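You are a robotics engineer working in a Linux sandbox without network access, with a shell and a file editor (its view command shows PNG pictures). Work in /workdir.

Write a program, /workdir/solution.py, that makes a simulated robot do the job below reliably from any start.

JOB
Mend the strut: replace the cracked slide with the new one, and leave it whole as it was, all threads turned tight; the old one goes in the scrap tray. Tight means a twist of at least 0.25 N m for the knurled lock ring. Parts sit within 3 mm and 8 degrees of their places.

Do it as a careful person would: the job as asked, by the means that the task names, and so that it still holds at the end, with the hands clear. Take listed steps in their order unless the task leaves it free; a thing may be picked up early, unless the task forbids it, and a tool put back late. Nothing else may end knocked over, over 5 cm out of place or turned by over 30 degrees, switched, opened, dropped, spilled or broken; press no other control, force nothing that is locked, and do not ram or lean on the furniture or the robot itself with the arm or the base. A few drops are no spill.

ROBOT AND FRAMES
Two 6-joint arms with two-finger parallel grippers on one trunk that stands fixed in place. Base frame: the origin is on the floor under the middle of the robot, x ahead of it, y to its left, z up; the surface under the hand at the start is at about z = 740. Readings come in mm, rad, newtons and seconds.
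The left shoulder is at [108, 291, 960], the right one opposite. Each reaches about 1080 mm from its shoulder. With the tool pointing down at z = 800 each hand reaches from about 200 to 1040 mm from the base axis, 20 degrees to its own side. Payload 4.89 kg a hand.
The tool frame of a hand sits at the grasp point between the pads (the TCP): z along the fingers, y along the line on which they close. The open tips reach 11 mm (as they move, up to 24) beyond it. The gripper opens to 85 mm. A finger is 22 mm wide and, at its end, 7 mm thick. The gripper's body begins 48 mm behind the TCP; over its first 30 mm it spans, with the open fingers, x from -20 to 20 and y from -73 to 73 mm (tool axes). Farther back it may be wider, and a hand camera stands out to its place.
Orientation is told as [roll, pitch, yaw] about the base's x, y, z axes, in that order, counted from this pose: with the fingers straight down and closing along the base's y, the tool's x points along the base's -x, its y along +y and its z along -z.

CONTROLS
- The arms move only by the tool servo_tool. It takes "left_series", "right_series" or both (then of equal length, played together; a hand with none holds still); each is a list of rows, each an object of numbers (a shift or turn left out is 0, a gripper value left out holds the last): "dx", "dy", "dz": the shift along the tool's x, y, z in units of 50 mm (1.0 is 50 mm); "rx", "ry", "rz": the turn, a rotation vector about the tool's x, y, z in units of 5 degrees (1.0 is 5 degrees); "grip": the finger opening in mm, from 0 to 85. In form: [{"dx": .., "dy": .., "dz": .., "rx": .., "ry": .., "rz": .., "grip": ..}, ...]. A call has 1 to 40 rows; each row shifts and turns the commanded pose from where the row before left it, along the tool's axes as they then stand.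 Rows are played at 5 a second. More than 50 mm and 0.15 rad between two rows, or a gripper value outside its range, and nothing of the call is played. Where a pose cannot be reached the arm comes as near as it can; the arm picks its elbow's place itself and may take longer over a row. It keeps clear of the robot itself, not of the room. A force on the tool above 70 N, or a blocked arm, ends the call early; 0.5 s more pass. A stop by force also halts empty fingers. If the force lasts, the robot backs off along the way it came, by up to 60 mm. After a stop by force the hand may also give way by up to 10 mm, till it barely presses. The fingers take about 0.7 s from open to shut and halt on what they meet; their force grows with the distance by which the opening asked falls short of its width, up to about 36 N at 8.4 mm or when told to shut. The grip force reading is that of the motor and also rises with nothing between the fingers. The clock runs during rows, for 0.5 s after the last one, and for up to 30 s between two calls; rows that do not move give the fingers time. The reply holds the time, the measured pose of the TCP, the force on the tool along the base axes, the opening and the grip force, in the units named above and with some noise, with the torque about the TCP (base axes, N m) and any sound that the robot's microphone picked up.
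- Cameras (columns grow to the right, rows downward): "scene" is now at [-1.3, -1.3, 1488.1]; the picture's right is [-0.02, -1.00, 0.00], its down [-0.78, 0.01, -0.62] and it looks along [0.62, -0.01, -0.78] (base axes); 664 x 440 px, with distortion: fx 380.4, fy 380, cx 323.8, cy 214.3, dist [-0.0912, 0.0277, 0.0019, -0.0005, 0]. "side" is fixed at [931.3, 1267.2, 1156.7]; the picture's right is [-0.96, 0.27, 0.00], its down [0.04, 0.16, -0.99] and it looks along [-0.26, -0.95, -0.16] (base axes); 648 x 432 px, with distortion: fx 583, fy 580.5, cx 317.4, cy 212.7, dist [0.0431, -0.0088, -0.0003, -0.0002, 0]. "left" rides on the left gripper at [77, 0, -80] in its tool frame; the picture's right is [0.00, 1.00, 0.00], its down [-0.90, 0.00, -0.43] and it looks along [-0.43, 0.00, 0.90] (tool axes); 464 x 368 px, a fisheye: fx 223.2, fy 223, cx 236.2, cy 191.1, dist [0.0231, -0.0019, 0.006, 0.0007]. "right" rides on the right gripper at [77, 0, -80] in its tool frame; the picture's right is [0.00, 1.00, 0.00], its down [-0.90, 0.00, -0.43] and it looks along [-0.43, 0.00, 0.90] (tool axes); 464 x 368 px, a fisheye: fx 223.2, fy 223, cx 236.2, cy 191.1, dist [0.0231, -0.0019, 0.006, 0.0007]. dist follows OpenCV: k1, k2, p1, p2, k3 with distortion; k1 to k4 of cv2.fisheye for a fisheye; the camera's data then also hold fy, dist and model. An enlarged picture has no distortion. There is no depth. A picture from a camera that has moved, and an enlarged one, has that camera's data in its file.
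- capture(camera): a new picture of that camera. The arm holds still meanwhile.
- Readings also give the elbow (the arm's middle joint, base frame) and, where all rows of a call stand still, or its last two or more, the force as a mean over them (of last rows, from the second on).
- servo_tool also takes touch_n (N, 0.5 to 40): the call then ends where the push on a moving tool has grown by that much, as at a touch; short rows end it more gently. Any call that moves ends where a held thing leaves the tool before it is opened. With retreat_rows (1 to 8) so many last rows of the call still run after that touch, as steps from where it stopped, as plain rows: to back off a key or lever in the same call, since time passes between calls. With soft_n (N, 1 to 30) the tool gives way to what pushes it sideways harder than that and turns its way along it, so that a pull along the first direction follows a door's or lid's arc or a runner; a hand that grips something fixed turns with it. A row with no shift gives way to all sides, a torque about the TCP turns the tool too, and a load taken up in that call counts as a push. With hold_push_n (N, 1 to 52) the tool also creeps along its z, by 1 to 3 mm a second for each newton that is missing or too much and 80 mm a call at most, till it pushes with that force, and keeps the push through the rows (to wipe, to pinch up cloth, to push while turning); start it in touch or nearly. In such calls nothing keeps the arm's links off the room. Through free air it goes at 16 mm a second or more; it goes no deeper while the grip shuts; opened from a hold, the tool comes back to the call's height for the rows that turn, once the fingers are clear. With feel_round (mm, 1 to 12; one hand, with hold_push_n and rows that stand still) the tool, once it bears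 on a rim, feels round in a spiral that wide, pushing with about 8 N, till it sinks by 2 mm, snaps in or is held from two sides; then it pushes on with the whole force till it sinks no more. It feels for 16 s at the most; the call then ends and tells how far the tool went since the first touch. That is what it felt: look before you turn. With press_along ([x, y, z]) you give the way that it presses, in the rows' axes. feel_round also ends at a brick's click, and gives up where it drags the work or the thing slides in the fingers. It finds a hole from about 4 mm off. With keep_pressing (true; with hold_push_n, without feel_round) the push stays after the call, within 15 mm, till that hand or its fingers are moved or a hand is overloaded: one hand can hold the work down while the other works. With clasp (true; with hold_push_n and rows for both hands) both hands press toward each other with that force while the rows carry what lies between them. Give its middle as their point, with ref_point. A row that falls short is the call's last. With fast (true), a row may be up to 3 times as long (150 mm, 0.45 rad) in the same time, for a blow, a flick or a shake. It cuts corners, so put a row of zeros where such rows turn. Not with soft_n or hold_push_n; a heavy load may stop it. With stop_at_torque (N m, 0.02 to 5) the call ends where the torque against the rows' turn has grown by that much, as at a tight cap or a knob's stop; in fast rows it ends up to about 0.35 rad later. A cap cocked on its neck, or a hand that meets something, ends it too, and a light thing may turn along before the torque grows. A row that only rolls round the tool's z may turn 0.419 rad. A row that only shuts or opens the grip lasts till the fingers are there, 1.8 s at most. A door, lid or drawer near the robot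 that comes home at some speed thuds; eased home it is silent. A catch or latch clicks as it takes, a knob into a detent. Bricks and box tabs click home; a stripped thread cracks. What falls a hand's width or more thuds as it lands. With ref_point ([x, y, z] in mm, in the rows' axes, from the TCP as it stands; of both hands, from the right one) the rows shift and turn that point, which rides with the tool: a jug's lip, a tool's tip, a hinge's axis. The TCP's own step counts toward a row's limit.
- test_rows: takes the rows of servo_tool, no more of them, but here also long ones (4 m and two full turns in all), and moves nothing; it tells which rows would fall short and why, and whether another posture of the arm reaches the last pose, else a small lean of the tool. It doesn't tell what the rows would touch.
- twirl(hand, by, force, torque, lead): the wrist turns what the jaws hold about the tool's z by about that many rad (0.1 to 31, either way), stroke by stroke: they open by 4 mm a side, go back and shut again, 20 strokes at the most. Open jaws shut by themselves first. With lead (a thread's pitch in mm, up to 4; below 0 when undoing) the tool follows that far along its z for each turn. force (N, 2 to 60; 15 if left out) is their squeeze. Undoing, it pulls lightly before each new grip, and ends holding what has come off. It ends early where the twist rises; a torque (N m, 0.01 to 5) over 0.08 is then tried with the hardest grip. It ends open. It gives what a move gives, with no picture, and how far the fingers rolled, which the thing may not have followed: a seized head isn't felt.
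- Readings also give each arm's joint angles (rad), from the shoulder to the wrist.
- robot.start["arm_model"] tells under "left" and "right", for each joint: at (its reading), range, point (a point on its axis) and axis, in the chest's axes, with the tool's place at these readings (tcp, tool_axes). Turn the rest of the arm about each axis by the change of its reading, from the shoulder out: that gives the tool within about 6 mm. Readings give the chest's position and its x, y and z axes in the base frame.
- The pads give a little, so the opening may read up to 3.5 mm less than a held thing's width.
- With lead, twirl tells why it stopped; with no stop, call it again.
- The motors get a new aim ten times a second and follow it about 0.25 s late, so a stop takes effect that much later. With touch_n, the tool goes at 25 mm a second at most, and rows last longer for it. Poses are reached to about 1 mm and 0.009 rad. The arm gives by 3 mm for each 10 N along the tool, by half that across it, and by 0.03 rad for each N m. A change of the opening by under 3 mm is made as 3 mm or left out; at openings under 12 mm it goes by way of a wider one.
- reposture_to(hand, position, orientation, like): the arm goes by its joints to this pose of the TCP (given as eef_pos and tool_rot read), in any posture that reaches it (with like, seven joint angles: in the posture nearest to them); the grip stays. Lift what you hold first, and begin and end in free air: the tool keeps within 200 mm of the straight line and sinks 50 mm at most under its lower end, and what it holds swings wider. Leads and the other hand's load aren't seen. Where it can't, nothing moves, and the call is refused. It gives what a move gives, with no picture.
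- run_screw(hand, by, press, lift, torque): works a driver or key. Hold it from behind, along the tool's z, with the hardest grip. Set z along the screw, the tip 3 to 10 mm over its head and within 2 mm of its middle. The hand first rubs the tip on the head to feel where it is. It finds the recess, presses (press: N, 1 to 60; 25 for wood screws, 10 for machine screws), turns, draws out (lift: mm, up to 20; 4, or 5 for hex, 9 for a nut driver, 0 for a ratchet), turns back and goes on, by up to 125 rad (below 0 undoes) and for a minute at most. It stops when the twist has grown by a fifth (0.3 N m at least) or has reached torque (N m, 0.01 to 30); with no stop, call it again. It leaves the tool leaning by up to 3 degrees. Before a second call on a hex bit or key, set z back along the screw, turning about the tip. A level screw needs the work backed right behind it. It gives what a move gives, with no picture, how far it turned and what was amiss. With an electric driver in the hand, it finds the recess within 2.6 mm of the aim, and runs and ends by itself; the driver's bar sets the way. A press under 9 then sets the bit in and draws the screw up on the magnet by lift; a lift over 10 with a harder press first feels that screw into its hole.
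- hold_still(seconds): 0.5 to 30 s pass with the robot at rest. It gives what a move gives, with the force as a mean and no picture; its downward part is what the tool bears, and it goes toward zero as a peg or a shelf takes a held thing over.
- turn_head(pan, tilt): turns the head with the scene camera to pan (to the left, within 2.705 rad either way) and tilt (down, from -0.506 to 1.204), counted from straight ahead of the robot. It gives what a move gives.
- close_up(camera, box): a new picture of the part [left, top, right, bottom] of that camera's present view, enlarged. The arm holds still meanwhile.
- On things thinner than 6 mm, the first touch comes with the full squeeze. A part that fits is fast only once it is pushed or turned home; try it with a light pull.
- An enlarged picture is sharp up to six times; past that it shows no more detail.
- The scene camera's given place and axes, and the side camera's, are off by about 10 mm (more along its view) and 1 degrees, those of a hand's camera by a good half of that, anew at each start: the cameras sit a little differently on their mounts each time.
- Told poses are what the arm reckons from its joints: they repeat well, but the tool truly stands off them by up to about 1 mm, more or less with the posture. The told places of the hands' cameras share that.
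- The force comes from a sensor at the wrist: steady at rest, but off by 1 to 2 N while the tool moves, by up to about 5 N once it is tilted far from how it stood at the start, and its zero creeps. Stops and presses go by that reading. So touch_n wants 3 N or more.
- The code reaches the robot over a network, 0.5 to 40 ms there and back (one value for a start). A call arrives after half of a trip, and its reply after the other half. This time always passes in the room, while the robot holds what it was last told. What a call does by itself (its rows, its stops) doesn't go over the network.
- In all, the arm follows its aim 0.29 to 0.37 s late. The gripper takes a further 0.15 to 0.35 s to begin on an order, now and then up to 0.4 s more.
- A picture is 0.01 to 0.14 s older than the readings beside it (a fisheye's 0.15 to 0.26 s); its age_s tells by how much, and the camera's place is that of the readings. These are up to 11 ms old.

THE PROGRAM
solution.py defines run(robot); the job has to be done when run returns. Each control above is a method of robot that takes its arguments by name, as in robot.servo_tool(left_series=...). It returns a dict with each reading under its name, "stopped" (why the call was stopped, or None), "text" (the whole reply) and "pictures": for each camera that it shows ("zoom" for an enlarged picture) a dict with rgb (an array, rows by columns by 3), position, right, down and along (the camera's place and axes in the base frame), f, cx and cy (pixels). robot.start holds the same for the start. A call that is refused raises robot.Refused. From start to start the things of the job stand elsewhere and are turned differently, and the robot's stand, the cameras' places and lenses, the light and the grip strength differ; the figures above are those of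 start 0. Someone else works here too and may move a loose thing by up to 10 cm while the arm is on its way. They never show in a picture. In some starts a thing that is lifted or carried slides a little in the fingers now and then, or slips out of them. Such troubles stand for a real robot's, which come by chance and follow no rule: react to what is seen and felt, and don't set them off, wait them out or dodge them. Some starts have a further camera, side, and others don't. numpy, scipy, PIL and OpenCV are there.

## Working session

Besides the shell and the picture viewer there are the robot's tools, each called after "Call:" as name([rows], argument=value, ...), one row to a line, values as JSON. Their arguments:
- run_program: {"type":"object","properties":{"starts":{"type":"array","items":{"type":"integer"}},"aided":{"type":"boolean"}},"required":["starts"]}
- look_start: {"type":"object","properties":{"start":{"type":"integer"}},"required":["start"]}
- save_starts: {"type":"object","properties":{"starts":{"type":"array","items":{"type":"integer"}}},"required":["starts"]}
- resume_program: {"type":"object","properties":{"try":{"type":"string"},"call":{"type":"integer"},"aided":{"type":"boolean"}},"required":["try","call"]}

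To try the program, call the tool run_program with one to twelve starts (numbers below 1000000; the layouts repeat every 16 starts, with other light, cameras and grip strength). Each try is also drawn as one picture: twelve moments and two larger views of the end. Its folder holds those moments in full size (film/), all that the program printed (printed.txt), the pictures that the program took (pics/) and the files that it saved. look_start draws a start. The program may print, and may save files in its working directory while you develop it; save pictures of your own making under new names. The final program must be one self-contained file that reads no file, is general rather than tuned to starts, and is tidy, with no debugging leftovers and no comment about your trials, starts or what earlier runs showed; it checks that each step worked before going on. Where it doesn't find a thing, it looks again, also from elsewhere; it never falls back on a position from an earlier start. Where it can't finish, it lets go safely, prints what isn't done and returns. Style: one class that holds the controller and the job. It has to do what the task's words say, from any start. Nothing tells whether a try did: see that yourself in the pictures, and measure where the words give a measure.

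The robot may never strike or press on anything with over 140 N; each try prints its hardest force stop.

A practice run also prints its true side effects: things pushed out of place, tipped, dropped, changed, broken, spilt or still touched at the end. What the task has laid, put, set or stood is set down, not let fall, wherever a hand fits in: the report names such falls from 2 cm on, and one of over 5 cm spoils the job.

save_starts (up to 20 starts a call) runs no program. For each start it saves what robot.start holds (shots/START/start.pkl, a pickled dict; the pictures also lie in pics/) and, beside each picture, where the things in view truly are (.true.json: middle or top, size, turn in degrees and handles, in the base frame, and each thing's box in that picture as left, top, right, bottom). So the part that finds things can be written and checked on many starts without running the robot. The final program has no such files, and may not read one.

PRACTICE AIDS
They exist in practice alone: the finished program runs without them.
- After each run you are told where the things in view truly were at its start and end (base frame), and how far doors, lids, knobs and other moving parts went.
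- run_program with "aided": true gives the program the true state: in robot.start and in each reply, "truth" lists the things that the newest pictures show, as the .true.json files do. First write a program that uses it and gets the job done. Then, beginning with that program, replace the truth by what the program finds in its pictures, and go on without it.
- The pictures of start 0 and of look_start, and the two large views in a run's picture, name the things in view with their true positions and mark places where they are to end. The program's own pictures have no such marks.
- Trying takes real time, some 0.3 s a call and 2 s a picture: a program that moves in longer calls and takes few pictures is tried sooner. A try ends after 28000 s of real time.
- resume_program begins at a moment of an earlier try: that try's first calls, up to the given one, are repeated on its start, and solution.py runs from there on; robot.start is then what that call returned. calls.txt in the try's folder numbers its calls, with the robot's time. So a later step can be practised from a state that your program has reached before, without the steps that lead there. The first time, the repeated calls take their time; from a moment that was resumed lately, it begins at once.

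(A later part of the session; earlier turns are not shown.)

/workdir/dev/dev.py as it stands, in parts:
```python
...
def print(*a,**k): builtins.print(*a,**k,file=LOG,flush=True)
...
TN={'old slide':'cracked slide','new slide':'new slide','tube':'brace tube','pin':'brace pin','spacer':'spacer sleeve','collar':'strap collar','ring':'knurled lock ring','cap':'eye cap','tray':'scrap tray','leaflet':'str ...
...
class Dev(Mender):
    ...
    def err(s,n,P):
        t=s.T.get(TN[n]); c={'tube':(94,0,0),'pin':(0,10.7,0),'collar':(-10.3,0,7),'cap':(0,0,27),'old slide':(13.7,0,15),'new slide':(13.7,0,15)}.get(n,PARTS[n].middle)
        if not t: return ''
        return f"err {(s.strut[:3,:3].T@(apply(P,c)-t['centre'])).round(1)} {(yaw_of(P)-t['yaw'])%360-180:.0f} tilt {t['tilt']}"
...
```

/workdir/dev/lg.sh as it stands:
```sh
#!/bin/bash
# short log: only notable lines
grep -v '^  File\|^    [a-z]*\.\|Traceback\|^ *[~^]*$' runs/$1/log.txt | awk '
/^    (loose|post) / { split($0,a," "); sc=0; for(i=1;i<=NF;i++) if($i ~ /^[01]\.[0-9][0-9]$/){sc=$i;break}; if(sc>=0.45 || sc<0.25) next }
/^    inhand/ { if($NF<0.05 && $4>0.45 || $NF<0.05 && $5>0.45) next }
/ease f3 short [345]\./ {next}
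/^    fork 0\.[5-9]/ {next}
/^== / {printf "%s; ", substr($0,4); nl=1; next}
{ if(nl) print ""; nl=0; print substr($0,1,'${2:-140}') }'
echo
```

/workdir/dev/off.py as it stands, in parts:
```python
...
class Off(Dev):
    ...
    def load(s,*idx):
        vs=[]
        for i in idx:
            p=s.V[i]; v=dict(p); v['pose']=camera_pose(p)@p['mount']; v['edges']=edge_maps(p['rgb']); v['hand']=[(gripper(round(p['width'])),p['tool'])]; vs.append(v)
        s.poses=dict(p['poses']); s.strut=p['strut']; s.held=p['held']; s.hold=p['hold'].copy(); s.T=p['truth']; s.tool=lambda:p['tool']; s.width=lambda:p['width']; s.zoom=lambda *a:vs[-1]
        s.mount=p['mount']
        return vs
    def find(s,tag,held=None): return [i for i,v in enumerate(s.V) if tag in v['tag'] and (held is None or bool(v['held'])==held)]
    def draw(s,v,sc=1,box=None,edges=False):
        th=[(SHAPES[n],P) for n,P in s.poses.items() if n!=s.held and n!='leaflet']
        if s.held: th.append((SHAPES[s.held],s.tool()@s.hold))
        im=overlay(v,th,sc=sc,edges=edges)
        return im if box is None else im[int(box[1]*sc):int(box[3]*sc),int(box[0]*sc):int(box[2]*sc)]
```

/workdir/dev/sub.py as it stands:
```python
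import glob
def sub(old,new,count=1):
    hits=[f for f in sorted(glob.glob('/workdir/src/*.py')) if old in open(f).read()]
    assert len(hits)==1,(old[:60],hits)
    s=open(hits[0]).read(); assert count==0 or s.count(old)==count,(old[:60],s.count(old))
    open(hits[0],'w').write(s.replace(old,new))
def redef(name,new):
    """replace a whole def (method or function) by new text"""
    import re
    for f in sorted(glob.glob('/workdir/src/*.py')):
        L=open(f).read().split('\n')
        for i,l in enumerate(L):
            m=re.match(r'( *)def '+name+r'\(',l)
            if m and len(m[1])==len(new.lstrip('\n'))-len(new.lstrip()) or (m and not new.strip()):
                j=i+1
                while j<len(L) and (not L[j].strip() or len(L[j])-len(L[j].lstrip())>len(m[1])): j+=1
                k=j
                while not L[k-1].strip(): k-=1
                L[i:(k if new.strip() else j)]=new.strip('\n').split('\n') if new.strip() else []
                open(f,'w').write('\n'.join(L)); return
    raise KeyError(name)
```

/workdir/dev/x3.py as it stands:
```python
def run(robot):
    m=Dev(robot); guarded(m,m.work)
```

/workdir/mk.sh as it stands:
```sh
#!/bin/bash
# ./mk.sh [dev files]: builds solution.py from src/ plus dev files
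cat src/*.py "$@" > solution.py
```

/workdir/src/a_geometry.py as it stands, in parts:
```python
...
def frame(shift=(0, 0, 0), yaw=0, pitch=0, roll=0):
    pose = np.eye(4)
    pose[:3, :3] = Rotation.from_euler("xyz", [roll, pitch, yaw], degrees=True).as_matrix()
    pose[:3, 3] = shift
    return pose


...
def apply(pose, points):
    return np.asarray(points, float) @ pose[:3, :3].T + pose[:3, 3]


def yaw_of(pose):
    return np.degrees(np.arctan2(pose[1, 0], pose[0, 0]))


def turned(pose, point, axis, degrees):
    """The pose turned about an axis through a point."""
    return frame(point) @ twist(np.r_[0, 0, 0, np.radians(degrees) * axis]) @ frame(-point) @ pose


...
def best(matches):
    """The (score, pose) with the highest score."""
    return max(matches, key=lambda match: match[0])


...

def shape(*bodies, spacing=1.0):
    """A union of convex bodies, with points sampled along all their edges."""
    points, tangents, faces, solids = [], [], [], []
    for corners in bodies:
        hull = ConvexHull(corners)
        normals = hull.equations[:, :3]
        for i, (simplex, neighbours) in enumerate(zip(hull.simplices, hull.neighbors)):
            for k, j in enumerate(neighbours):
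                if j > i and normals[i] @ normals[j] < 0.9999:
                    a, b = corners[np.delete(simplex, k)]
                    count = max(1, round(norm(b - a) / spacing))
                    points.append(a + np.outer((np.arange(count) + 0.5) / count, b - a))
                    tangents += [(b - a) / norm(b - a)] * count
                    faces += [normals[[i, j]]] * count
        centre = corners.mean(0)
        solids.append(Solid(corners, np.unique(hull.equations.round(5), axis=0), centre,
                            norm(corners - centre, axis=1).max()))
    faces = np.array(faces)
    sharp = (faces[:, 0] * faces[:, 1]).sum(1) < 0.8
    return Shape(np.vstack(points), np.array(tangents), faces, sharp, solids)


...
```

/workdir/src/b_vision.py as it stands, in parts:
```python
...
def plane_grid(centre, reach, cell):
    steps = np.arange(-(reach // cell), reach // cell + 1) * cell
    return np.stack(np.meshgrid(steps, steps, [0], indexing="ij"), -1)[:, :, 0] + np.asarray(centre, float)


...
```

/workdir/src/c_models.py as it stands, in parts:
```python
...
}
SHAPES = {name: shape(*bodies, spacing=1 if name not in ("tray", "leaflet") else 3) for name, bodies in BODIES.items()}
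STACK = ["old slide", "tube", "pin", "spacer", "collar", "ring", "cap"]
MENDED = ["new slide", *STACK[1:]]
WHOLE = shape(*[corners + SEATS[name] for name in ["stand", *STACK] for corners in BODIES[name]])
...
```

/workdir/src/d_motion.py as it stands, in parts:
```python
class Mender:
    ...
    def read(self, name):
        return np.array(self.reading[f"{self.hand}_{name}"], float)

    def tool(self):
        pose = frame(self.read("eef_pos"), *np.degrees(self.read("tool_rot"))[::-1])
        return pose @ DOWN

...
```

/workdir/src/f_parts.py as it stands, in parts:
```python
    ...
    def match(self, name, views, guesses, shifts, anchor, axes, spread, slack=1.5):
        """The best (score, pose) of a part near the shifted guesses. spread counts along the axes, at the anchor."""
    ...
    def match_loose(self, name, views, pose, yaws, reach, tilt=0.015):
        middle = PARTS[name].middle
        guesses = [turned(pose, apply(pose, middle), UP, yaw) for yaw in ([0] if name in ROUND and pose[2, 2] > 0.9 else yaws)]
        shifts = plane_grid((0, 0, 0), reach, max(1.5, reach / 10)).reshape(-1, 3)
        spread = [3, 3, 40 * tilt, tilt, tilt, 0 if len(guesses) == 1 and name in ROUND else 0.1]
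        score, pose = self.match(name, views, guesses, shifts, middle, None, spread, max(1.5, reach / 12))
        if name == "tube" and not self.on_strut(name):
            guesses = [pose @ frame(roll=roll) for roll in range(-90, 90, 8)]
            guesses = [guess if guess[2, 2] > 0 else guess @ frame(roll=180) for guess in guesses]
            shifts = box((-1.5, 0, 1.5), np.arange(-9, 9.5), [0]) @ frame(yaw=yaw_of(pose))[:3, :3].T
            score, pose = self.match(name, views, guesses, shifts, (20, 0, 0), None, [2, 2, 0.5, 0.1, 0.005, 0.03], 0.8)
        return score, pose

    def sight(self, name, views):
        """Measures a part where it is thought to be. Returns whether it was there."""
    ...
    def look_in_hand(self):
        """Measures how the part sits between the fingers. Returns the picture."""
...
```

```bash
cd /workdir && cat > /tmp/p.py <<'E'
exec(open('dev/sub.py').read())
sub('''shifts = box((-1.5, 0, 1.5), np.arange(-9, 9.5), [0]) @''','''shifts = box((-1.5, 0, 1.5), np.arange(-20, 20.5), [0]) @''')
E
python3 /tmp/p.py; cat > /tmp/q.py <<'E'
exec(open('dev/off.py').read())
LOG=sys.stdout
m=Off('028_start6')
for i in (2,4,6,8):
    vs=m.load(i,i+1); m.sight('tube',vs)
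E
python3 /tmp/q.py; ./mk.sh dev/dev.py dev/x3.py
```

```text
    loose tube 0.49 [31.5 60.7 11.1] [ 0.2 -0.3 -1.7] err [  0.7 -15.5  -1.3] -1 tilt 75
    loose tube 0.49 [31.2 75.1 11.5] [  0.7  -0.3 -85.2] err [ 0.3 -0.4 -0.9] -0 tilt 75
    loose tube 0.60 [31.4 65.2 12.8] [  0.3   0.1 -41.2] err [ 0.5 -1.  -0.2] 0 tilt 135
    loose tube 0.62 [31.3 65.5 13.6] [  0.2   0.4 -47. ] err [ 0.5 -0.8  0.1] 0 tilt 135
```

```bash
cd /workdir && cat > /tmp/q.py <<'E'
exec(open('dev/off.py').read())
LOG=sys.stdout
m=Off('028_start6')
vs=m.load(2,3); m.sight('tube',vs)
cv2.imwrite('/tmp/o.png',np.hstack([cv2.resize(m.draw(v,edges=True),(640,640)) for v in vs])[...,::-1])
E
python3 /tmp/q.py
```

```text
    loose tube 0.49 [31.5 60.7 11.1] [ 0.2 -0.3 -1.7] err [  0.7 -15.5  -1.3] -1 tilt 75
```

View /tmp/o.png

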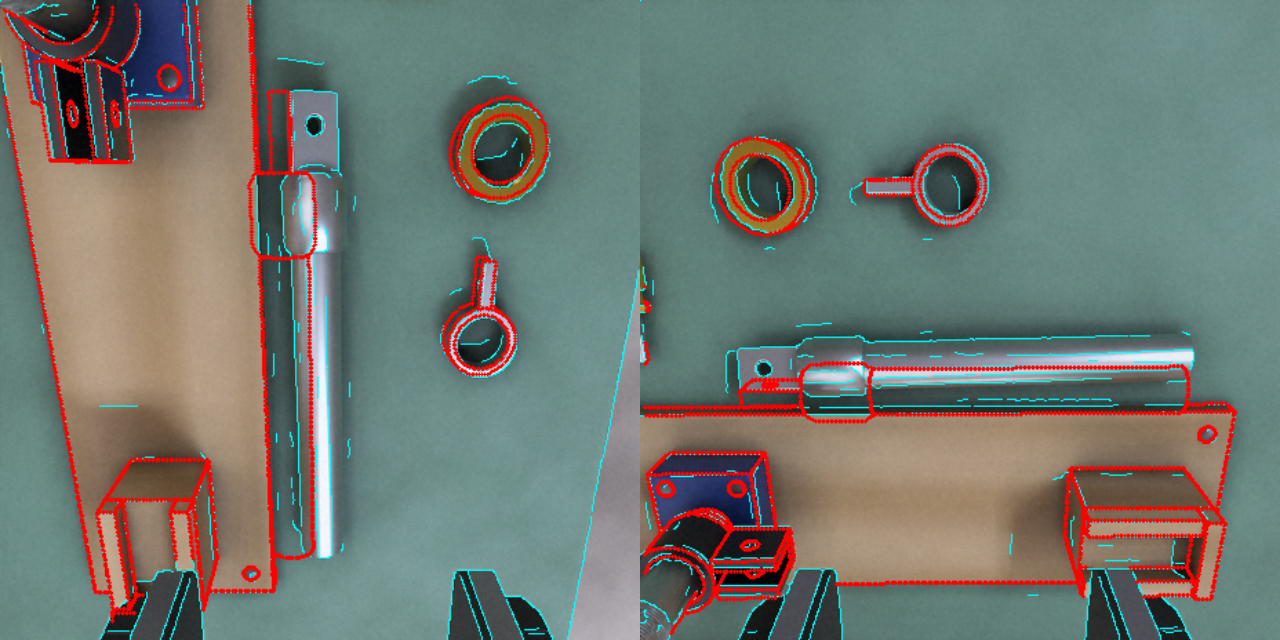

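```bash
cd /workdir && cat > /tmp/p.py <<'E'
exec(open('dev/sub.py').read())
sub('''def shape(*bodies, spacing=1.0):
    """A union of convex bodies, with points sampled along all their edges."""''','''def shape(*bodies, spacing=1.0, most=400):
    """A union of convex bodies, with points sampled along all their edges, at most so many on each."""''')
sub('''count = max(1, round(norm(b - a) / spacing))''','''count = min(max(1, round(norm(b - a) / spacing)), most)''')
sub('''for name, bodies in BODIES.items()}
''','''for name, bodies in BODIES.items()}
SHAPES["tube"] = shape(*BODIES["tube"], most=30)  # its polished shaft mirrors the mat and must not outweigh the tongue
''')
E
python3 /tmp/p.py; cat > /tmp/q.py <<'E'
exec(open('dev/off.py').read())
LOG=sys.stdout
m=Off('028_start6')
for i in (0,2,4,6,8,10):
    vs=m.load(i,i+1); m.sight('tube',vs)
m=Off('026_start6')
I=m.find('install tube',False)
for i in I[::2][:9]:
    if i+1 in I: vs=m.load(i,i+1); 'tube' in m.poses and m.sight('tube',vs)
for i in m.find('install tube',True)[:4]:
    m.load(i); m.look_in_hand(); print(m.err('tube',m.tool()@m.hold))
E
python3 /tmp/q.py; ./mk.sh dev/dev.py dev/x3.py
```

```text
    loose tube 0.45 [31.1 89.8 14.9] [ 0.   0.7 11.9] err [ 0.3 -0.9  0.8] -0 tilt 12
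    loose tube 0.61 [31.4 74.2 15.2] [ 0.9  0.9 82. ] err [ 0.6 -0.8  0.9] -0 tilt 75
    loose tube 0.50 [30.9 73.  10. ] [ 1.4 -1.  72.2] err [-0.  -1.2 -1.1] 0 tilt 75
    loose tube 0.60 [31.4 65.5 12.9] [  0.2   0.2 -47.6] err [ 0.6 -0.9 -0.3] 0 tilt 135
    loose tube 0.59 [31.4 65.5 13.6] [  0.2   0.5 -47.3] err [ 0.5 -0.8 -0. ] 0 tilt 135
    loose tube 0.61 [31.5 82.3 14.7] [-0.8  0.7 73. ] err [ 1.4 -0.6  0.6] 0 tilt 68
    loose tube 0.57 [30.6 89.7 15.1] [-0.2  1.2 12.7] err [-0.2 -1.4  0.2] -0 tilt 12
    loose tube 0.56 [30.7 89.7 14.6] [-0.3  0.7 13.5] err [-0.1 -1.5  0.5] -1 tilt 12
    loose tube 0.61 [30.3 78.5 15.2] [ 0.7  1.  54.8] err [ 0.9 -1.1  0.6] -0 tilt 53
    loose tube 0.59 [30.3 78.6 14.5] [ 0.7  0.4 54.7] err [ 0.9 -1.1  0.8] -1 tilt 53
    loose tube 0.34 [ 31.9 -16.1  68.1] [ 1.9  0.  -0.1] err [  1.5 -11.   -8.9] -0 tilt 56
    loose tube 0.34 [ 31.9 -16.1  67.9] [ 1.8 -0.1 -0.3] err [  1.5 -11.3  -8.9] -0 tilt 56
    loose tube 0.38 [31.5 -3.  69.2] [ 0.6  0.8 -0.4] err [ 1.  -0.1 -9.1] -2 tilt 56
    loose tube 0.38 [32.2 -7.5 66.2] [ 3.7 -1.   0.5] err [ 1.6  0.4 -9.1] 2 tilt 56
    loose tube 0.37 [31.7 -4.7 66.9] [ 1.  -0.1 -0.2] err [ 1.3 -1.2 -9.8] -1 tilt 56
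    loose tube 0.38 [31.8 -4.7 66.8] [ 1.  -0.5  0.1] err [ 1.4 -1.2 -9.2] -1 tilt 56
    loose tube 0.55 [29.2 91.4 15.9] [-0.9  1.8 43.9] err [ 0.5 -1.5  0.1] -0 tilt 46
    loose tube 0.56 [29.1 91.4 14.8] [-1.   1.1 44.3] err [ 0.4 -1.7  0. ] -0 tilt 46
    inhand tube kept 0.74 [ 0.2  0.1  0.1 -0.4 -0.8 -0. ] slid 0.82 [-0.2  0.1  2.3 -0.8 -0.8 -0.1] d 0.09
err [ 0.5 -1.9 -1. ] -0 tilt 0
    inhand tube kept 0.62 [-1.1  0.  -0.6 -1.   2.4 -0.5] slid 0.71 [-0.8  0.  -0.3 -0.8  5.1 -0.4] d 0.09
err [ 0.2 -1.9 -0.7] -0 tilt 6
    inhand tube kept 0.69 [-0.6  0.1 -0.4 -0.7  2.2 -0.3] slid 0.78 [ 0.3  0.  -1.9 -0.3  4.  -0.2] d 0.10
err [ 0.2 -1.   1.4] 0 tilt 6
    inhand tube kept 0.76 [-1.   0.1 -0.6 -0.1  2.9 -0.1] slid 0.82 [-0.3 -0.1 -1.5  0.   4.3 -0. ] d 0.06
err [ 0.1 -1.3  0.9] 0 tilt 6
```

```bash
cd /workdir && cat > /tmp/p.py <<'E'
exec(open('dev/sub.py').read())
redef('match_loose','''
    def match_loose(self, name, views, pose, yaws, reach, tilt=0.015):
        middle = PARTS[name].middle
        guesses = [turned(pose, apply(pose, middle), UP, yaw) for yaw in ([0] if name in ROUND and pose[2, 2] > 0.9 else yaws)]
        shifts = plane_grid((0, 0, 0), reach, max(1.5, reach / 10)).reshape(-1, 3)
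        spread = [3, 3, 40 * tilt, tilt, tilt, 0 if len(guesses) == 1 and name in ROUND else 0.1]
        score, pose = self.match(name, views, guesses, shifts, middle, None, spread, max(1.5, reach / 12))
        raised = pose[2, 3] > self.strut[2, 3] + 40
        if name != "tube" or raised and score > SURE:
            return score, pose
        guesses = [pose @ frame(roll=roll) for roll in range(-90, 90, 8)]
        guesses = [guess if guess[2, 2] > 0 else guess @ frame(roll=180) for guess in guesses]
        shifts = box((-1.5, 0, 1.5), np.arange(-20, 20.5), range(-8, 21, 2) if raised else [0]) @ frame(yaw=yaw_of(pose))[:3, :3].T
        return best([(score - 0.05, pose), self.match(name, views, guesses, shifts, (20, 0, 0), None,
                                                      [2, 2, 0.5 + raised, 0.1, 0.005 + 0.05 * raised, 0.03], 0.8)])
''')
E
python3 /tmp/p.py; python3 /tmp/q.py | head -17 | tail -13; ./mk.sh dev/dev.py dev/x3.py
```

```text
    loose tube 0.59 [31.4 65.5 13.6] [  0.2   0.5 -47.3] err [ 0.5 -0.8 -0. ] 0 tilt 135
    loose tube 0.61 [31.5 82.3 14.7] [-0.8  0.7 73. ] err [ 1.4 -0.6  0.6] 0 tilt 68
    loose tube 0.57 [30.6 89.7 15.1] [-0.2  1.2 12.7] err [-0.2 -1.4  0.2] -0 tilt 12
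    loose tube 0.56 [30.7 89.7 14.6] [-0.3  0.7 13.5] err [-0.1 -1.5  0.5] -1 tilt 12
    loose tube 0.61 [30.3 78.5 15.2] [ 0.7  1.  54.8] err [ 0.9 -1.1  0.6] -0 tilt 53
    loose tube 0.59 [30.3 78.6 14.5] [ 0.7  0.4 54.7] err [ 0.9 -1.1  0.8] -1 tilt 53
    loose tube 0.63 [30.4 -5.8 84. ] [ 2.9  2.6 56.5] err [-0.3  0.8  2.9] 1 tilt 56
    loose tube 0.63 [30.4 -5.8 84. ] [ 2.9  2.6 56.4] err [-0.3  0.8  2.9] 1 tilt 56
    loose tube 0.67 [30.7 -5.7 85. ] [ 1.6  4.1 54. ] err [-0.  -1.2  1.3] -1 tilt 56
    loose tube 0.67 [30.7 -5.8 84.9] [ 1.7  4.  53.5] err [-0.  -1.1  1.5] -0 tilt 56
    loose tube 0.70 [30.8 -5.9 86.1] [ 1.6  4.3 53.9] err [ 0.  -1.5  2. ] -1 tilt 56
    loose tube 0.70 [30.8 -5.9 86.1] [ 1.6  4.3 53.9] err [ 0.  -1.5  2. ] -1 tilt 56
    loose tube 0.55 [29.2 91.4 15.9] [-0.9  1.8 43.9] err [ 0.5 -1.5  0.1] -0 tilt 46
Traceback (most recent call last):
  File "/tmp/q.py", line 9, in <module>
    if i+1 in I: vs=m.load(i,i+1); 'tube' in m.poses and m.sight('tube',vs)
                                                         ~~~~~~~^^^^^^^^^^^
  File "<string>", line 994, in sight
  File "<string>", line 65, in best
  File "<string>", line 994, in <genexpr>
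  File "<string>", line 1690, in match_loose
  File "<string>", line 1649, in print
BrokenPipeError: [Errno 32] Broken pipe
Exception ignored on flushing sys.stdout:
BrokenPipeError: [Errno 32] Broken pipe
```

Call:
run_program(starts=[1,2,4,7,8,10], aided=true)

```text
start 1: the program ran to its end; ended at 934 s after 543 calls; force stops 0; side effects: none; picture: runs/029_start1/film.png
truly, at the start (base frame, mm): new slide middle [1014.0, -188.0, 755.0], turned -25.0 degrees; brace tube middle [804.0, -195.0, 808.0], turned -180.0 degrees; brace pin middle [710.0, -184.0, 808.0], turned -180.0 degrees; spacer sleeve middle [680.0, -195.0, 833.0], turned -180.0 degrees; strap collar middle [670.0, -195.0, 851.0], turned -180.0 degrees; knurled lock ring middle [680.0, -195.0, 866.0], turned -180.0 degrees; eye cap middle [680.0, -195.0, 907.0], turned -180.0 degrees; cracked slide middle [694.0, -195.0, 807.0], turned -180.0 degrees; scrap tray top [386.0, -190.0, 744.0], turned -164.0 degrees; set screw box middle [390.0, -470.0, 762.0], turned 177.0 degrees; strut leaflet middle [713.0, -395.0, 873.0], turned 171.0 degrees; scrap tray middle [386.0, -190.0, 755.0], turned -164.0 degrees
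truly, at the end (base frame, mm): new slide middle [693.0, -196.0, 807.0], turned 178.0 degrees; brace tube middle [804.0, -196.0, 808.0], turned -180.0 degrees; brace pin middle [709.0, -186.0, 808.0], turned -180.0 degrees; spacer sleeve middle [681.0, -194.0, 833.0], turned 180.0 degrees; strap collar middle [670.0, -194.0, 851.0], turned 180.0 degrees; knurled lock ring middle [680.0, -195.0, 866.0], turned -131.0 degrees; eye cap middle [680.0, -195.0, 907.0], turned -180.0 degrees; cracked slide middle [386.0, -189.0, 759.0], turned 150.0 degrees; scrap tray top [386.0, -190.0, 744.0], turned -164.0 degrees; scrap tray middle [386.0, -190.0, 755.0], turned -164.0 degrees; set screw box middle [390.0, -470.0, 762.0], turned 177.0 degrees; strut leaflet middle [713.0, -395.0, 873.0], turned 171.0 degrees

start 2: the program ran to its end; ended at 2033 s after 1364 calls; force stops 0; side effects: none; picture: runs/029_start2/film.png
truly, at the start (base frame, mm): new slide middle [875.0, -104.0, 755.0], turned -95.0 degrees; brace tube middle [854.0, -245.0, 808.0], turned -180.0 degrees; brace pin middle [760.0, -234.0, 808.0], turned -180.0 degrees; spacer sleeve middle [730.0, -245.0, 833.0], turned -180.0 degrees; strap collar middle [720.0, -245.0, 851.0], turned -180.0 degrees; knurled lock ring middle [730.0, -245.0, 866.0], turned -180.0 degrees; eye cap middle [730.0, -245.0, 907.0], turned -180.0 degrees; cracked slide middle [744.0, -245.0, 807.0], turned -180.0 degrees; scrap tray top [428.0, -293.0, 744.0], turned -144.0 degrees; strut leaflet middle [758.0, -428.0, 873.0], turned -179.0 degrees; set screw box middle [440.0, -520.0, 762.0], turned 177.0 degrees
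truly, at the end (base frame, mm): new slide middle [922.0, -154.0, 755.0], turned -180.0 degrees; brace tube middle [597.0, -152.0, 753.0], turned -91.0 degrees; brace pin middle [701.0, -144.0, 747.0], turned 180.0 degrees; spacer sleeve middle [639.0, -144.0, 751.0], turned 180.0 degrees; strap collar middle [822.0, -93.0, 747.0], turned -90.0 degrees; knurled lock ring middle [768.0, -92.0, 748.0], turned -144.0 degrees; eye cap middle [571.0, -45.0, 767.0], turned -75.0 degrees; cracked slide middle [428.0, -294.0, 759.0], turned -180.0 degrees; scrap tray top [428.0, -293.0, 744.0], turned -144.0 degrees; strut leaflet middle [758.0, -428.0, 873.0], turned -179.0 degrees; piping strip middle [1300.0, -143.0, 762.0], turned -180.0 degrees; piping strip middle [1300.0, -315.0, 762.0], turned -180.0 degrees
FAILED RuntimeError('too many tries with the new slide')

start 4: the program ran to its end; ended at 929 s after 539 calls; force stops 0; side effects: none; picture: runs/029_start4/film.png
truly, at the start (base frame, mm): new slide middle [1088.0, -260.0, 755.0], turned 111.0 degrees; brace tube middle [754.0, -345.0, 808.0], turned -180.0 degrees; brace pin middle [660.0, -334.0, 808.0], turned -180.0 degrees; spacer sleeve middle [630.0, -345.0, 833.0], turned -180.0 degrees; strap collar middle [620.0, -345.0, 851.0], turned -180.0 degrees; knurled lock ring middle [630.0, -345.0, 866.0], turned -180.0 degrees; eye cap middle [630.0, -345.0, 907.0], turned -180.0 degrees; cracked slide middle [644.0, -345.0, 807.0], turned -180.0 degrees; scrap tray top [385.0, -308.0, 744.0], turned 150.0 degrees; strut leaflet middle [632.0, -560.0, 873.0], turned -177.0 degrees; scrap tray middle [385.0, -308.0, 755.0], turned 150.0 degrees; set screw box middle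 [340.0, -620.0, 762.0], turned 177.0 degrees
truly, at the end (base frame, mm): new slide middle [643.0, -345.0, 807.0], turned 179.0 degrees; brace tube middle [753.0, -345.0, 808.0], turned -180.0 degrees; brace pin middle [659.0, -335.0, 808.0], turned 179.0 degrees; spacer sleeve middle [631.0, -345.0, 833.0], turned 180.0 degrees; strap collar middle [620.0, -344.0, 851.0], turned 180.0 degrees; knurled lock ring middle [630.0, -345.0, 866.0], turned -144.0 degrees; eye cap middle [630.0, -345.0, 907.0], turned -180.0 degrees; cracked slide middle [384.0, -305.0, 759.0], turned 180.0 degrees; scrap tray top [385.0, -308.0, 744.0], turned 150.0 degrees; scrap tray middle [385.0, -308.0, 755.0], turned 150.0 degrees; set screw box middle [340.0, -620.0, 762.0], turned 177.0 degrees; strut leaflet middle [632.0, -560.0, 873.0], turned -177.0 degrees

start 7: the program ran to its end; ended at 827 s after 458 calls; force stops 0; side effects: none; picture: runs/029_start7/film.png
truly, at the start (base frame, mm): new slide middle [1059.0, 521.0, 755.0], turned 177.0 degrees; brace tube middle [848.0, 289.0, 808.0], turned -135.0 degrees; brace pin middle [774.0, 230.0, 808.0], turned -135.0 degrees; spacer sleeve middle [760.0, 202.0, 833.0], turned -135.0 degrees; strap collar middle [753.0, 194.0, 851.0], turned -135.0 degrees; knurled lock ring middle [760.0, 202.0, 866.0], turned -135.0 degrees; eye cap middle [760.0, 202.0, 907.0], turned -135.0 degrees; cracked slide middle [770.0, 211.0, 807.0], turned -135.0 degrees; scrap tray top [585.0, 108.0, 744.0], turned -135.0 degrees; scrap tray middle [585.0, 108.0, 755.0], turned -135.0 degrees
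truly, at the end (base frame, mm): new slide middle [770.0, 210.0, 807.0], turned -137.0 degrees; brace tube middle [849.0, 289.0, 808.0], turned -135.0 degrees; brace pin middle [775.0, 229.0, 808.0], turned -136.0 degrees; spacer sleeve middle [760.0, 202.0, 833.0], turned -136.0 degrees; strap collar middle [753.0, 194.0, 851.0], turned -135.0 degrees; knurled lock ring middle [760.0, 202.0, 866.0], turned -33.0 degrees; eye cap middle [760.0, 202.0, 907.0], turned -135.0 degrees; cracked slide middle [584.0, 108.0, 759.0], turned -135.0 degrees; scrap tray top [585.0, 108.0, 744.0], turned -135.0 degrees; scrap tray middle [585.0, 108.0, 755.0], turned -135.0 degrees; set screw box middle [750.0, -198.0, 762.0], turned -138.0 degrees; strut leaflet middle [979.0, 128.0, 873.0], turned -127.0 degrees

start 8: the program ran to its end; ended at 803 s after 445 calls; force stops 0; side effects: none; picture: runs/029_start8/film.png
truly, at the start (base frame, mm): new slide middle [1052.0, -302.0, 755.0], turned 21.0 degrees; brace tube middle [854.0, -345.0, 808.0], turned -180.0 degrees; brace pin middle [760.0, -334.0, 808.0], turned -180.0 degrees; spacer sleeve middle [730.0, -345.0, 833.0], turned -180.0 degrees; strap collar middle [720.0, -345.0, 851.0], turned -180.0 degrees; knurled lock ring middle [730.0, -345.0, 866.0], turned -180.0 degrees; eye cap middle [730.0, -345.0, 907.0], turned -180.0 degrees; cracked slide middle [744.0, -345.0, 807.0], turned -180.0 degrees; scrap tray top [493.0, -437.0, 744.0], turned -140.0 degrees; scrap tray middle [493.0, -437.0, 755.0], turned -140.0 degrees; set screw box middle [440.0, -620.0, 762.0], turned 177.0 degrees
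truly, at the end (base frame, mm): new slide middle [744.0, -346.0, 807.0], turned 178.0 degrees; brace tube middle [855.0, -346.0, 808.0], turned -180.0 degrees; brace pin middle [760.0, -336.0, 808.0], turned -179.0 degrees; spacer sleeve middle [731.0, -345.0, 833.0], turned -179.0 degrees; strap collar middle [720.0, -344.0, 851.0], turned 180.0 degrees; knurled lock ring middle [730.0, -345.0, 866.0], turned -151.0 degrees; eye cap middle [730.0, -345.0, 907.0], turned -180.0 degrees; cracked slide middle [493.0, -436.0, 759.0], turned 180.0 degrees; scrap tray top [493.0, -437.0, 744.0], turned -140.0 degrees; scrap tray middle [493.0, -437.0, 755.0], turned -140.0 degrees; set screw box middle [440.0, -620.0, 762.0], turned 177.0 degrees; strut leaflet middle [849.0, -595.0, 873.0], turned -179.0 degrees

start 10: the program ran to its end; ended at 777 s after 466 calls; force stops 1, the hardest at 92 N; side effects: none; picture: runs/029_start10/film.png
truly, at the start (base frame, mm): new slide middle [943.0, -52.0, 755.0], turned -153.0 degrees; brace tube middle [804.0, -195.0, 808.0], turned -180.0 degrees; brace pin middle [710.0, -184.0, 808.0], turned -180.0 degrees; spacer sleeve middle [680.0, -195.0, 833.0], turned -180.0 degrees; strap collar middle [670.0, -195.0, 851.0], turned -180.0 degrees; knurled lock ring middle [680.0, -195.0, 866.0], turned -180.0 degrees; eye cap middle [680.0, -195.0, 907.0], turned -180.0 degrees; cracked slide middle [694.0, -195.0, 807.0], turned -180.0 degrees; scrap tray top [381.0, -78.0, 744.0], turned 161.0 degrees; strut leaflet middle [684.0, -398.0, 873.0], turned -176.0 degrees; set screw box middle [390.0, -470.0, 762.0], turned 177.0 degrees
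truly, at the end (base frame, mm): new slide middle [869.0, -53.0, 755.0], turned -173.0 degrees; brace tube middle [823.0, -131.0, 753.0], turned -180.0 degrees; brace pin middle [691.0, -94.0, 747.0], turned 180.0 degrees; spacer sleeve middle [588.0, -96.0, 751.0], turned 180.0 degrees; strap collar middle [791.0, -44.0, 747.0], turned -180.0 degrees; knurled lock ring middle [648.0, -101.0, 758.0], turned 19.0 degrees; eye cap middle [618.0, -36.0, 767.0], turned -180.0 degrees; cracked slide middle [379.0, -79.0, 759.0], turned 180.0 degrees; scrap tray top [381.0, -78.0, 744.0], turned 161.0 degrees; strut leaflet middle [684.0, -398.0, 873.0], turned -176.0 degrees; piping strip middle [1250.0, -94.0, 762.0], turned -180.0 degrees; piping strip middle [1294.0, -93.0, 762.0], turned -180.0 degrees
FAILED RuntimeError('no way to go on with the new slide')
```

```bash
cd /workdir; for k in 2 10; do echo "--- $k"; dev/lg.sh 029_start$k 130 | sed 's/\[ */[/g; s/  */ /g' | head -48; done
```

```text
--- 2
51s remove cap; 
71.2 play None: p [-0.2 -0.4 177.5] [0.2 0.2 0.1] F [-0.7 -1.2 0.7] Mz -0.01 w 30.4 heard: pop
88s remove ring; 
146.9 ease f11 short 9.7: p [-1.4 -0.8 147.9] [144.5 0.2 0.1] F [-7.2 -3.1 0.2] Mz -0.02 w 36.0 
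 inhand ring kept 0.65 [-1.9 0.2 -0.7 -0. 0. 0. ] slid 0.72 [-3.1 0.2 0.4 -0. -1. 0. ] d 0.07
185s remove collar; 221s remove spacer; 255s remove pin; 
 inhand pin kept 0.60 [-0.9 1.5 -0.2 -0. 0.3 -0.2] slid 0.65 [-2.1 1.5 1. -1. 0. 0.1] d 0.05
284s remove tube; 
 inhand tube kept 0.65 [1.4 0.9 0.6 -0.9 -1. 0.1] slid 0.71 [3.1 1.1 -2.9 -2.4 -5.5 -0.4] d 0.07
 inhand tube kept 0.52 [0.1 -0.9 0.3 -2. -1.2 -1.5] slid 0.63 [-2.5 -1.3 5.7 -0.7 3.6 -0.9] d 0.11
326s scrap old slide; 375s install new slide; 
 inhand new slide kept 0.72 [0. 0.4 0.3 -0. 0.2 0.5] slid 0.77 [-0.3 0.5 0.6 -0.1 0.2 0.7] d 0.05
 inhand new slide kept 0.63 [-0. 0.1 0.6 -0. 0.3 0.5] slid 0.75 [-1.1 0.3 1.8 -0. 0.4 0.8] d 0.12
new slide: the new slide can't be brought into a good grasp
585.0 RECOVER held None: p [176.3 90.3 96.1] [1.2 -0.5 0.2] F [-0.9 -0.6 -0.5] Mz -0.03 w 46.4 
590s install new slide; 
new slide: the new slide can't be brought into a good grasp
792.5 RECOVER held None: p [177. 90. 94.3] [0. 0.3 -0.2] F [-1.3 -1.3 1.1] Mz -0.02 w 46.4 
797s install new slide; 
 inhand new slide kept 0.72 [-0.2 0.1 0.5 -0. 0.3 0.4] slid 0.78 [-0.8 0.1 1.2 -0.1 0.3 0.6] d 0.06
 inhand new slide kept 0.72 [0.3 0.2 0.3 -0.1 0.1 0.7] slid 0.78 [0.1 0.4 0.5 -0.1 0.1 1. ] d 0.06
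 inhand new slide kept 0.73 [-0.1 0.3 0.4 -0.1 0.2 0.3] slid 0.77 [-0.7 0.4 1. -0.1 0. 0.5] d 0.05
new slide: the new slide can't be brought into a good grasp
997.9 RECOVER held None: p [177. 89.5 95.4] [0.4 -0.4 -0.7] F [-0.3 -0.6 1.1] Mz -0.02 w 46.4 
1002s install new slide; 
 inhand new slide kept 0.73 [0.2 0.2 0.5 -0.1 0.2 0.5] slid 0.78 [-0.2 0.3 0.9 -0.1 0.1 0.7] d 0.05
 inhand new slide kept 0.69 [0. 0.2 0.6 -0. 0.3 0.5] slid 0.75 [-0.8 0.4 1.4 -0. 0.2 0.8] d 0.06
new slide: the new slide can't be brought into a good grasp
1203.4 RECOVER held None: p [176.9 89.7 95.3] [0.7 -0.1 -0. ] F [-0.6 -0.2 1.2] Mz 0.0 w 46.4 
1208s install new slide; 
 inhand new slide kept 0.71 [-0.1 0.5 0.1 -0. 0.2 0.5] slid 0.77 [-0.1 0.7 0.2 -0.1 0.3 0.8] d 0.06
 inhand new slide kept 0.70 [-0.1 0.4 0.2 -0.1 0.1 0.4] slid 0.75 [-0.4 0.6 0.4 -0.1 0.1 0.7] d 0.05
new slide: the new slide can't be brought into a good grasp
1409.0 RECOVER held None: p [177. 90.2 95.2] [0.3 -0.1 0.4] F [-1.7 -0.1 0.9] Mz 0.01 w 46.4 
1413s install new slide; 
new slide: the new slide can't be brought into a good grasp
1615.7 RECOVER held None: p [176.3 90.6 94.3] [0.5 0. 0.4] F [-0.8 -0.2 0.9] Mz -0.01 w 46.4 
1620s install new slide; 
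 inhand new slide kept 0.71 [-0.3 0.1 0.1 -0.1 0.1 0.6] slid 0.77 [-0.6 0.2 0.4 -0.1 0.1 0.9] d 0.06
 inhand new slide kept 0.68 [-0. 0.1 0.1 -0.1 0.1 0.8] slid 0.75 [-0.1 0.4 0.2 -0.1 0.2 1.2] d 0.07
new slide: the new slide can't be brought into a good grasp
1821.9 RECOVER held None: p [177.5 89.8 95.2] [0.2 -0.1 -0. ] F [-0.9 -0.3 0.8] Mz -0.01 w 46.4 
1826s install new slide; 
 inhand new slide kept 0.71 [-0.2 0.3 0.1 -0.1 0.1 0.5] slid 0.77 [-0.5 0.5 0.4 -0.1 0.1 0.8] d 0.06
new slide: the new slide can't be brought into a good grasp
2028.5 RECOVER held None: p [177.5 89.6 94.8] [0.4 -0.2 -0.2] F [-0.7 -0.6 0.6] Mz 0.0 w 46.4 
 try: f()
 raise RuntimeError(f"too many tries with the {step[1]}")
--- 10
 loose new slide 0.44 [250.7 136.4 -0.3] [38. 0.4 0.3] err [-0.8 1.1 -0.2] 11 tilt 0
64s remove cap; 
84.2 play None: p [-0.4 0.2 178. ] [-0.3 0. -0.1] F [-0.8 0.2 -0.7] Mz -0.03 w 30.5 heard: pop
102s remove ring; 
159.8 ease f11 short 9.8: p [-0.3 0.4 148. ] [149.9 -0.3 -0.1] F [-3.6 0.2 -0.5] Mz -0.01 w 36.0 
174.3 ease f11 short 1.8: p [-1.1 0.5 155.2] [150.2 -0.1 -0.2] F [-2.9 2.3 -3.5] Mz -0.01 w 36.0 
184.7 play stopped in row 20 (right hand): the held thing left the tool: p [9.9 113.5 166.3] [37.1 0.3 -0.2] F [-0.7 0.2 -0.
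ring: stopped in row 20 (right hand): the held thing left the tool; the commanded pose is now the measured one
184.7 RECOVER held ring: p [9.9 113.5 166.3] [37.1 0.3 -0.2] F [-0.7 0.2 -0.2] Mz 0.0 w 0.0 heard: thud | stopped in row 20 
206s remove collar; 243s remove spacer; 276s remove pin; 305s remove tube; 
 inhand tube kept 0.67 [-0.7 -0.7 -0.1 -1.4 -0.5 -0.6] slid 0.75 [-0.4 -0.9 -1.9 -1.7 -4.7 -0.6] d 0.08
335s scrap old slide; 382s install new slide; 
 loose new slide 0.39 [251.4 140. -0.3] [25.1 0.4 -0.1] err [60.5 -12.8 -0.3] -3 tilt 0
396.1 ease f6 short 11.0: p [248.3 137.8 45.2] [25.1 -11.7 0.3] F [-1.1 -0.3 -0.5] Mz -0.02 w 47.5 
new slide: something is in the way at the new slide
396.1 RECOVER held None: p [248.3 137.8 45.2] [25.1 -11.7 0.3] F [-1.1 -0.3 -0.5] Mz -0.02 w 47.5 
401s install new slide; 
 loose new slide 0.43 [190.7 154.1 0.2] [17.7 0.7 0.1] err [2.5 -4.3 0.2] -19 tilt 0
 inhand new slide kept 0.58 [-0.6 -0. 0. 0.1 0.2 -0.6] slid 0.65 [-1.2 -0.2 0.5 0.1 0.4 -1. ] d 0.07
new slide: the new slide can't be brought into a good grasp
610.0 RECOVER held None: p [177.2 149.7 94.8] [0.1 -0.2 -0.1] F [-0.9 0.3 -0.1] Mz -0.03 w 46.3 
614s install new slide; 
761.6 ease f6 short 11.4: p [177.4 150.5 52.8] [-0.1 -0.5 0.2] F [-0.8 -0.5 2.3] Mz -0.02 w 33.6 
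 inhand new slide kept 0.03 [0.1 -0. 0. -0. -0. 0. ] slid 0.19 [19.7 -0.9 9.3 -0. 19.7 0.2] d 0.16
new slide: the new slide is not seen where it should be in the hand
764.8 RECOVER held new slide: p [177.2 149.8 69.6] [-0.1 0.2 0.3] F [-1.2 -0.4 -0.5] Mz 0.0 w 33.6 
 inhand new slide kept 0.02 [0.2 -0. 0.1 -0. -0. 0. ] slid 0.21 [13.7 -0.2 0.1 -0. 37.6 0. ] d 0.19
new slide: the new slide is not seen where it should be in the hand
768.0 RECOVER held new slide: p [177.3 149.8 69.6] [-0.1 0. 0.3] F [-1.1 -0.7 -0.3] Mz 0.0 w 33.6 
 inhand new slide kept 0.03 [0.1 -0. 0. -0. -0. 0. ] slid 0.16 [16.1 -0.6 8.8 -0. 23.8 0.2] d 0.13
new slide: the new slide is not seen where it should be in the hand
771.1 RECOVER held new slide: p [176.7 149.8 70.3] [-0.1 -0.4 0.3] F [0. 0.1 0.4] Mz 0.0 w 33.6 
 inhand new slide kept 0.02 [0.1 -0. 0. -0. -0. 0. ] slid 0.21 [20.2 -0.7 8.9 -0. 21.8 0.2] d 0.19
new slide: the new slide is not seen where it should be in the hand
774.2 RECOVER held new slide: p [176.7 149.7 70.3] [-0.1 -0.4 0.3] F [0.2 -0. 0.5] Mz -0.01 w 33.6 
 inhand new slide kept 0.02 [0.1 -0.1 0. -0. -0. 0. ] slid 0.21 [20.2 -0.7 9. -0. 21.7 0.2] d 0.19
new slide: the new slide is not seen where it should be in the hand
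 try: f()
 try: return super().attempt(step,name)
 raise RuntimeError(f"no way to go on with the {name}")
RuntimeError: no way to go on with the new slide
cpu 42.399516516999995 t 777.4
```

```bash
cd /workdir && grep -n -i "force" runs/029_start10/log.txt | cut -c1-200 | head; grep -i -n "stop" runs/029_start10/calls.txt | head -20| cut -c1-150; sed -n '1,8p' runs/029_start10/log.txt | cut -c1-120; sed -n '/== 382s/,/== 614s/p' runs/029_start10/log.txt | head -16 | cut -c1-120;  sed -n '/== 614s/,$p' runs/029_start10/log.txt | grep -B6 -A1 "^761" | cut -c1-120
cat > /tmp/q.py <<'E'
exec(open('dev/off.py').read())
LOG=sys.stdout
m=Off('029_start10'); I=m.find('install new slide',False)
ims=[]
for i in I[:4]:
    v=m.load(i)[0]; print(i,m.T[TN['new slide']]['centre']); ims.append(cv2.resize(m.draw(v,edges=True),(400,400)))
cv2.imwrite('/tmp/o.png',np.hstack(ims)[...,::-1])
E
python3 /tmp/q.py
```

```text
    loose new slide 0.44 [250.7 136.4  -0.3] [38.   0.4  0.3] err [-0.8  1.1 -0.2] 11 tilt 0
    loose new slide 0.67 [250.8 136.4  -0.3] [26.6  0.2  0.2] err [ 0.7 -1.2 -0.2] -1 tilt 0
    loose new slide 0.21 [285.2 131.4  17.7] [-155.9   11.1   89.2] err [ 4.3 -4.1  0.5] 177 tilt 0
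    loose new slide 0.21 [246.8 146.7  15.1] [22.   8.5 88. ] err [ 2.7 -5.8 -1.2] -5 tilt 0
    loose new slide 0.18 [278.4 160.8  15.7] [-155.2    8.9  -90.1] err [10.  -2.2 -1.2] 178 tilt 0
    loose new slide 0.17 [256.  123.8  17. ] [ 18.3   8.4 -89.9] err [ 1.8 -1.4  0.2] -9 tilt 0
== 64s remove cap
    post cap 0.77 [  0.3  -0.1 140.3] [-0.2  0.1 -0.1] err [ 0.6 -0.4  0.3] -0 tilt 0
== 382s install new slide
    loose new slide 0.39 [251.4 140.   -0.3] [25.1  0.4 -0.1] err [ 60.5 -12.8  -0.3] -3 tilt 0
396.1   ease f6 short 11.0: p [248.3 137.8  45.2] [ 25.1 -11.7   0.3] F [-1.1 -0.3 -0.5] Mz -0.02 w 47.5 
new slide: something is in the way at the new slide
396.1   RECOVER held None: p [248.3 137.8  45.2] [ 25.1 -11.7   0.3] F [-1.1 -0.3 -0.5] Mz -0.02 w 47.5 
== 401s install new slide
    loose new slide 0.02 [237.5 130.   -0.5] [23.8  0.3 -0.1] err [ 48.7 -27.1  -0.4] -13 tilt 0
    loose new slide 0.64 [190.6 154.3  -0.1] [36.6  0.6  0.8] err [ 0.5 -0.3 -0.1] -0 tilt 0
    loose new slide 0.43 [190.7 154.1   0.2] [17.7  0.7  0.1] err [ 2.5 -4.3  0.2] -19 tilt 0
    loose new slide 0.20 [184.9 164.3  17.2] [30.5  8.8 89.1] err [ 2.8 -4.4  0.5] -7 tilt 0
    loose new slide 0.20 [229.9 158.1  16. ] [-145.9   10.    89.5] err [ 8.9  0.3 -1.1] 177 tilt 0
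    loose new slide 0.17 [197.2 142.2  16. ] [ 24.7   8.6 -90.2] err [ 1.9 -1.2 -1. ] -12 tilt 0
    loose new slide 0.21 [214.  178.1  17.4] [-141.5   12.   -89.7] err [11.5 -4.6 -0.3] -179 tilt 0
    loose new slide 0.66 [190.9 154.2   0.8] [36.5  0.4  0.2] err [ 0.6 -0.3  0.8] -1 tilt 0
    inhand new slide kept 0.58 [-0.6 -0.   0.   0.1  0.2 -0.6] slid 0.65 [-1.2 -0.2  0.5  0.1  0.4 -1. ] d 0.07
451.8   ease f3 short 4.3: p [176.5 150.1  35.9] [-25.3   0.2   0.1] F [-1.  -0.2  0.1] Mz 0.0 w 33.6 
713.7   ease f3 short 4.1: p [177.  150.   35.5] [ 0.1 -0.2 -0.1] F [ 0.3 -0.2  0.3] Mz 0.01 w 32.4 
    loose new slide 0.70 [177.8 149.5  -0.4] [ 0.8  0.3 -0.1] err [ 1.2  0.1 -0.4] 1 tilt 0
    inhand new slide kept 0.74 [ 0.1 -0.7 -0.1 -0.1  0.1  0.2] slid 0.73 [ 0.4 -0.7 -0.4 -0.1  0.3  0.2] d -0.01
739.4   ease f3 short 3.8: p [176.4 149.9  34.5] [ 0.2 -0.2  0. ] F [-0.5 -0.4 -0.5] Mz 0.0 w 32.4 
    loose new slide 0.71 [176.6 149.4  -0.1] [ 0.5  0.2 -0.2] err [ 1.  -1.1  0. ] 0 tilt 0
    inhand new slide kept 0.74 [-0.4 -0.5 -0.1 -0.   0.1 -0.1] slid 0.74 [-0.5 -0.5  0.1 -0.1  0.1 -0.1] d 0.01
761.6   ease f6 short 11.4: p [177.4 150.5  52.8] [-0.1 -0.5  0.2] F [-0.8 -0.5  2.3] Mz -0.02 w 33.6 
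    inhand new slide kept 0.03 [ 0.1 -0.   0.  -0.  -0.   0. ] slid 0.19 [19.7 -0.9  9.3 -0.  19.7  0.2] d 0.16
41 [944.0, -50.0, 755.0]
42 [884.0, -37.0, 755.0]
43 [882.0, -33.0, 755.0]
44 [882.0, -33.0, 755.0]
```

View /tmp/o.png

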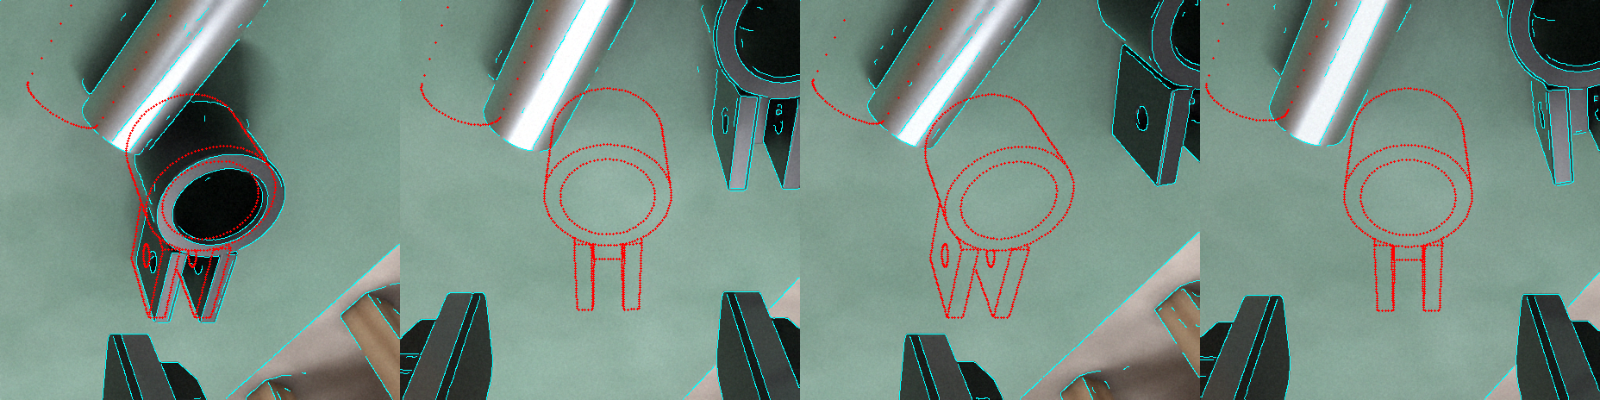

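```bash
cd /workdir && ls runs/029_start10 | head; grep -v "^$" runs/029_start10/printed.txt | head -5; grep -n "stop" runs/029_start10/log.txt | cut -c1-60 | head -3; head -3 runs/029_start10/calls.txt; awk '$2>755 && $2<770' runs/029_start10/calls.txt; python3 - <<'E'
import pickle
V=pickle.load(open('/workdir/runs/029_start10/views.pkl','rb'))
for v in V[-7:]: print(v['truth']['new slide'],v['width'],v['tool'][:3,3].round())
E
```

```text
calls.txt
film
film.png
log.txt
pics
printed.txt
solution.py
states.pkl
views.pkl
FAILED RuntimeError('no way to go on with the new slide')
16:184.7   play stopped in row 20 (right hand): the held thi
17:ring: stopped in row 20 (right hand): the held thing left
18:184.7   RECOVER held ring: p [  9.9 113.5 166.3] [37.1  0
1 3.7 s servo_tool
2 3.7 s capture
3 7.9 s servo_tool
446 755.9 s servo_tool
447 757.5 s servo_tool
448 757.5 s close_up
449 758.9 s servo_tool
450 760.4 s servo_tool
451 761.6 s servo_tool
452 763.3 s servo_tool
453 764.8 s servo_tool
454 764.9 s close_up
455 766.3 s servo_tool
456 768.0 s servo_tool
457 768.0 s close_up
458 769.4 s servo_tool
{'name': 'new slide', 'centre': [870.0, -45.0, 755.0], 'size': [61.0, 32.0, 30.0], 'yaw': -180.0, 'tilt': 0, 'foot_top_z': [740.0, 770.0]} 46.3 [858. -46. 835.]
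{'name': 'new slide', 'centre': [870.0, -45.0, 790.0], 'size': [61.0, 32.0, 30.0], 'yaw': -180.0, 'tilt': 0, 'foot_top_z': [775.0, 805.0]} 32.4 [858. -46. 810.]
{'name': 'new slide', 'centre': [869.0, -53.0, 755.0], 'size': [61.0, 32.0, 30.0], 'yaw': -173.0, 'tilt': 0, 'foot_top_z': [740.0, 770.0]} 33.6 [858. -46. 810.]
{'name': 'new slide', 'centre': [869.0, -53.0, 755.0], 'size': [61.0, 32.0, 30.0], 'yaw': -173.0, 'tilt': 0, 'foot_top_z': [740.0, 770.0]} 33.6 [858. -46. 810.]
{'name': 'new slide', 'centre': [869.0, -53.0, 755.0], 'size': [61.0, 32.0, 30.0], 'yaw': -173.0, 'tilt': 0, 'foot_top_z': [740.0, 770.0]} 33.6 [857. -46. 810.]
{'name': 'new slide', 'centre': [869.0, -53.0, 755.0], 'size': [61.0, 32.0, 30.0], 'yaw': -173.0, 'tilt': 0, 'foot_top_z': [740.0, 770.0]} 33.6 [857. -46. 810.]
{'name': 'new slide', 'centre': [869.0, -53.0, 755.0], 'size': [61.0, 32.0, 30.0], 'yaw': -173.0, 'tilt': 0, 'foot_top_z': [740.0, 770.0]} 33.6 [857. -46. 810.]
```

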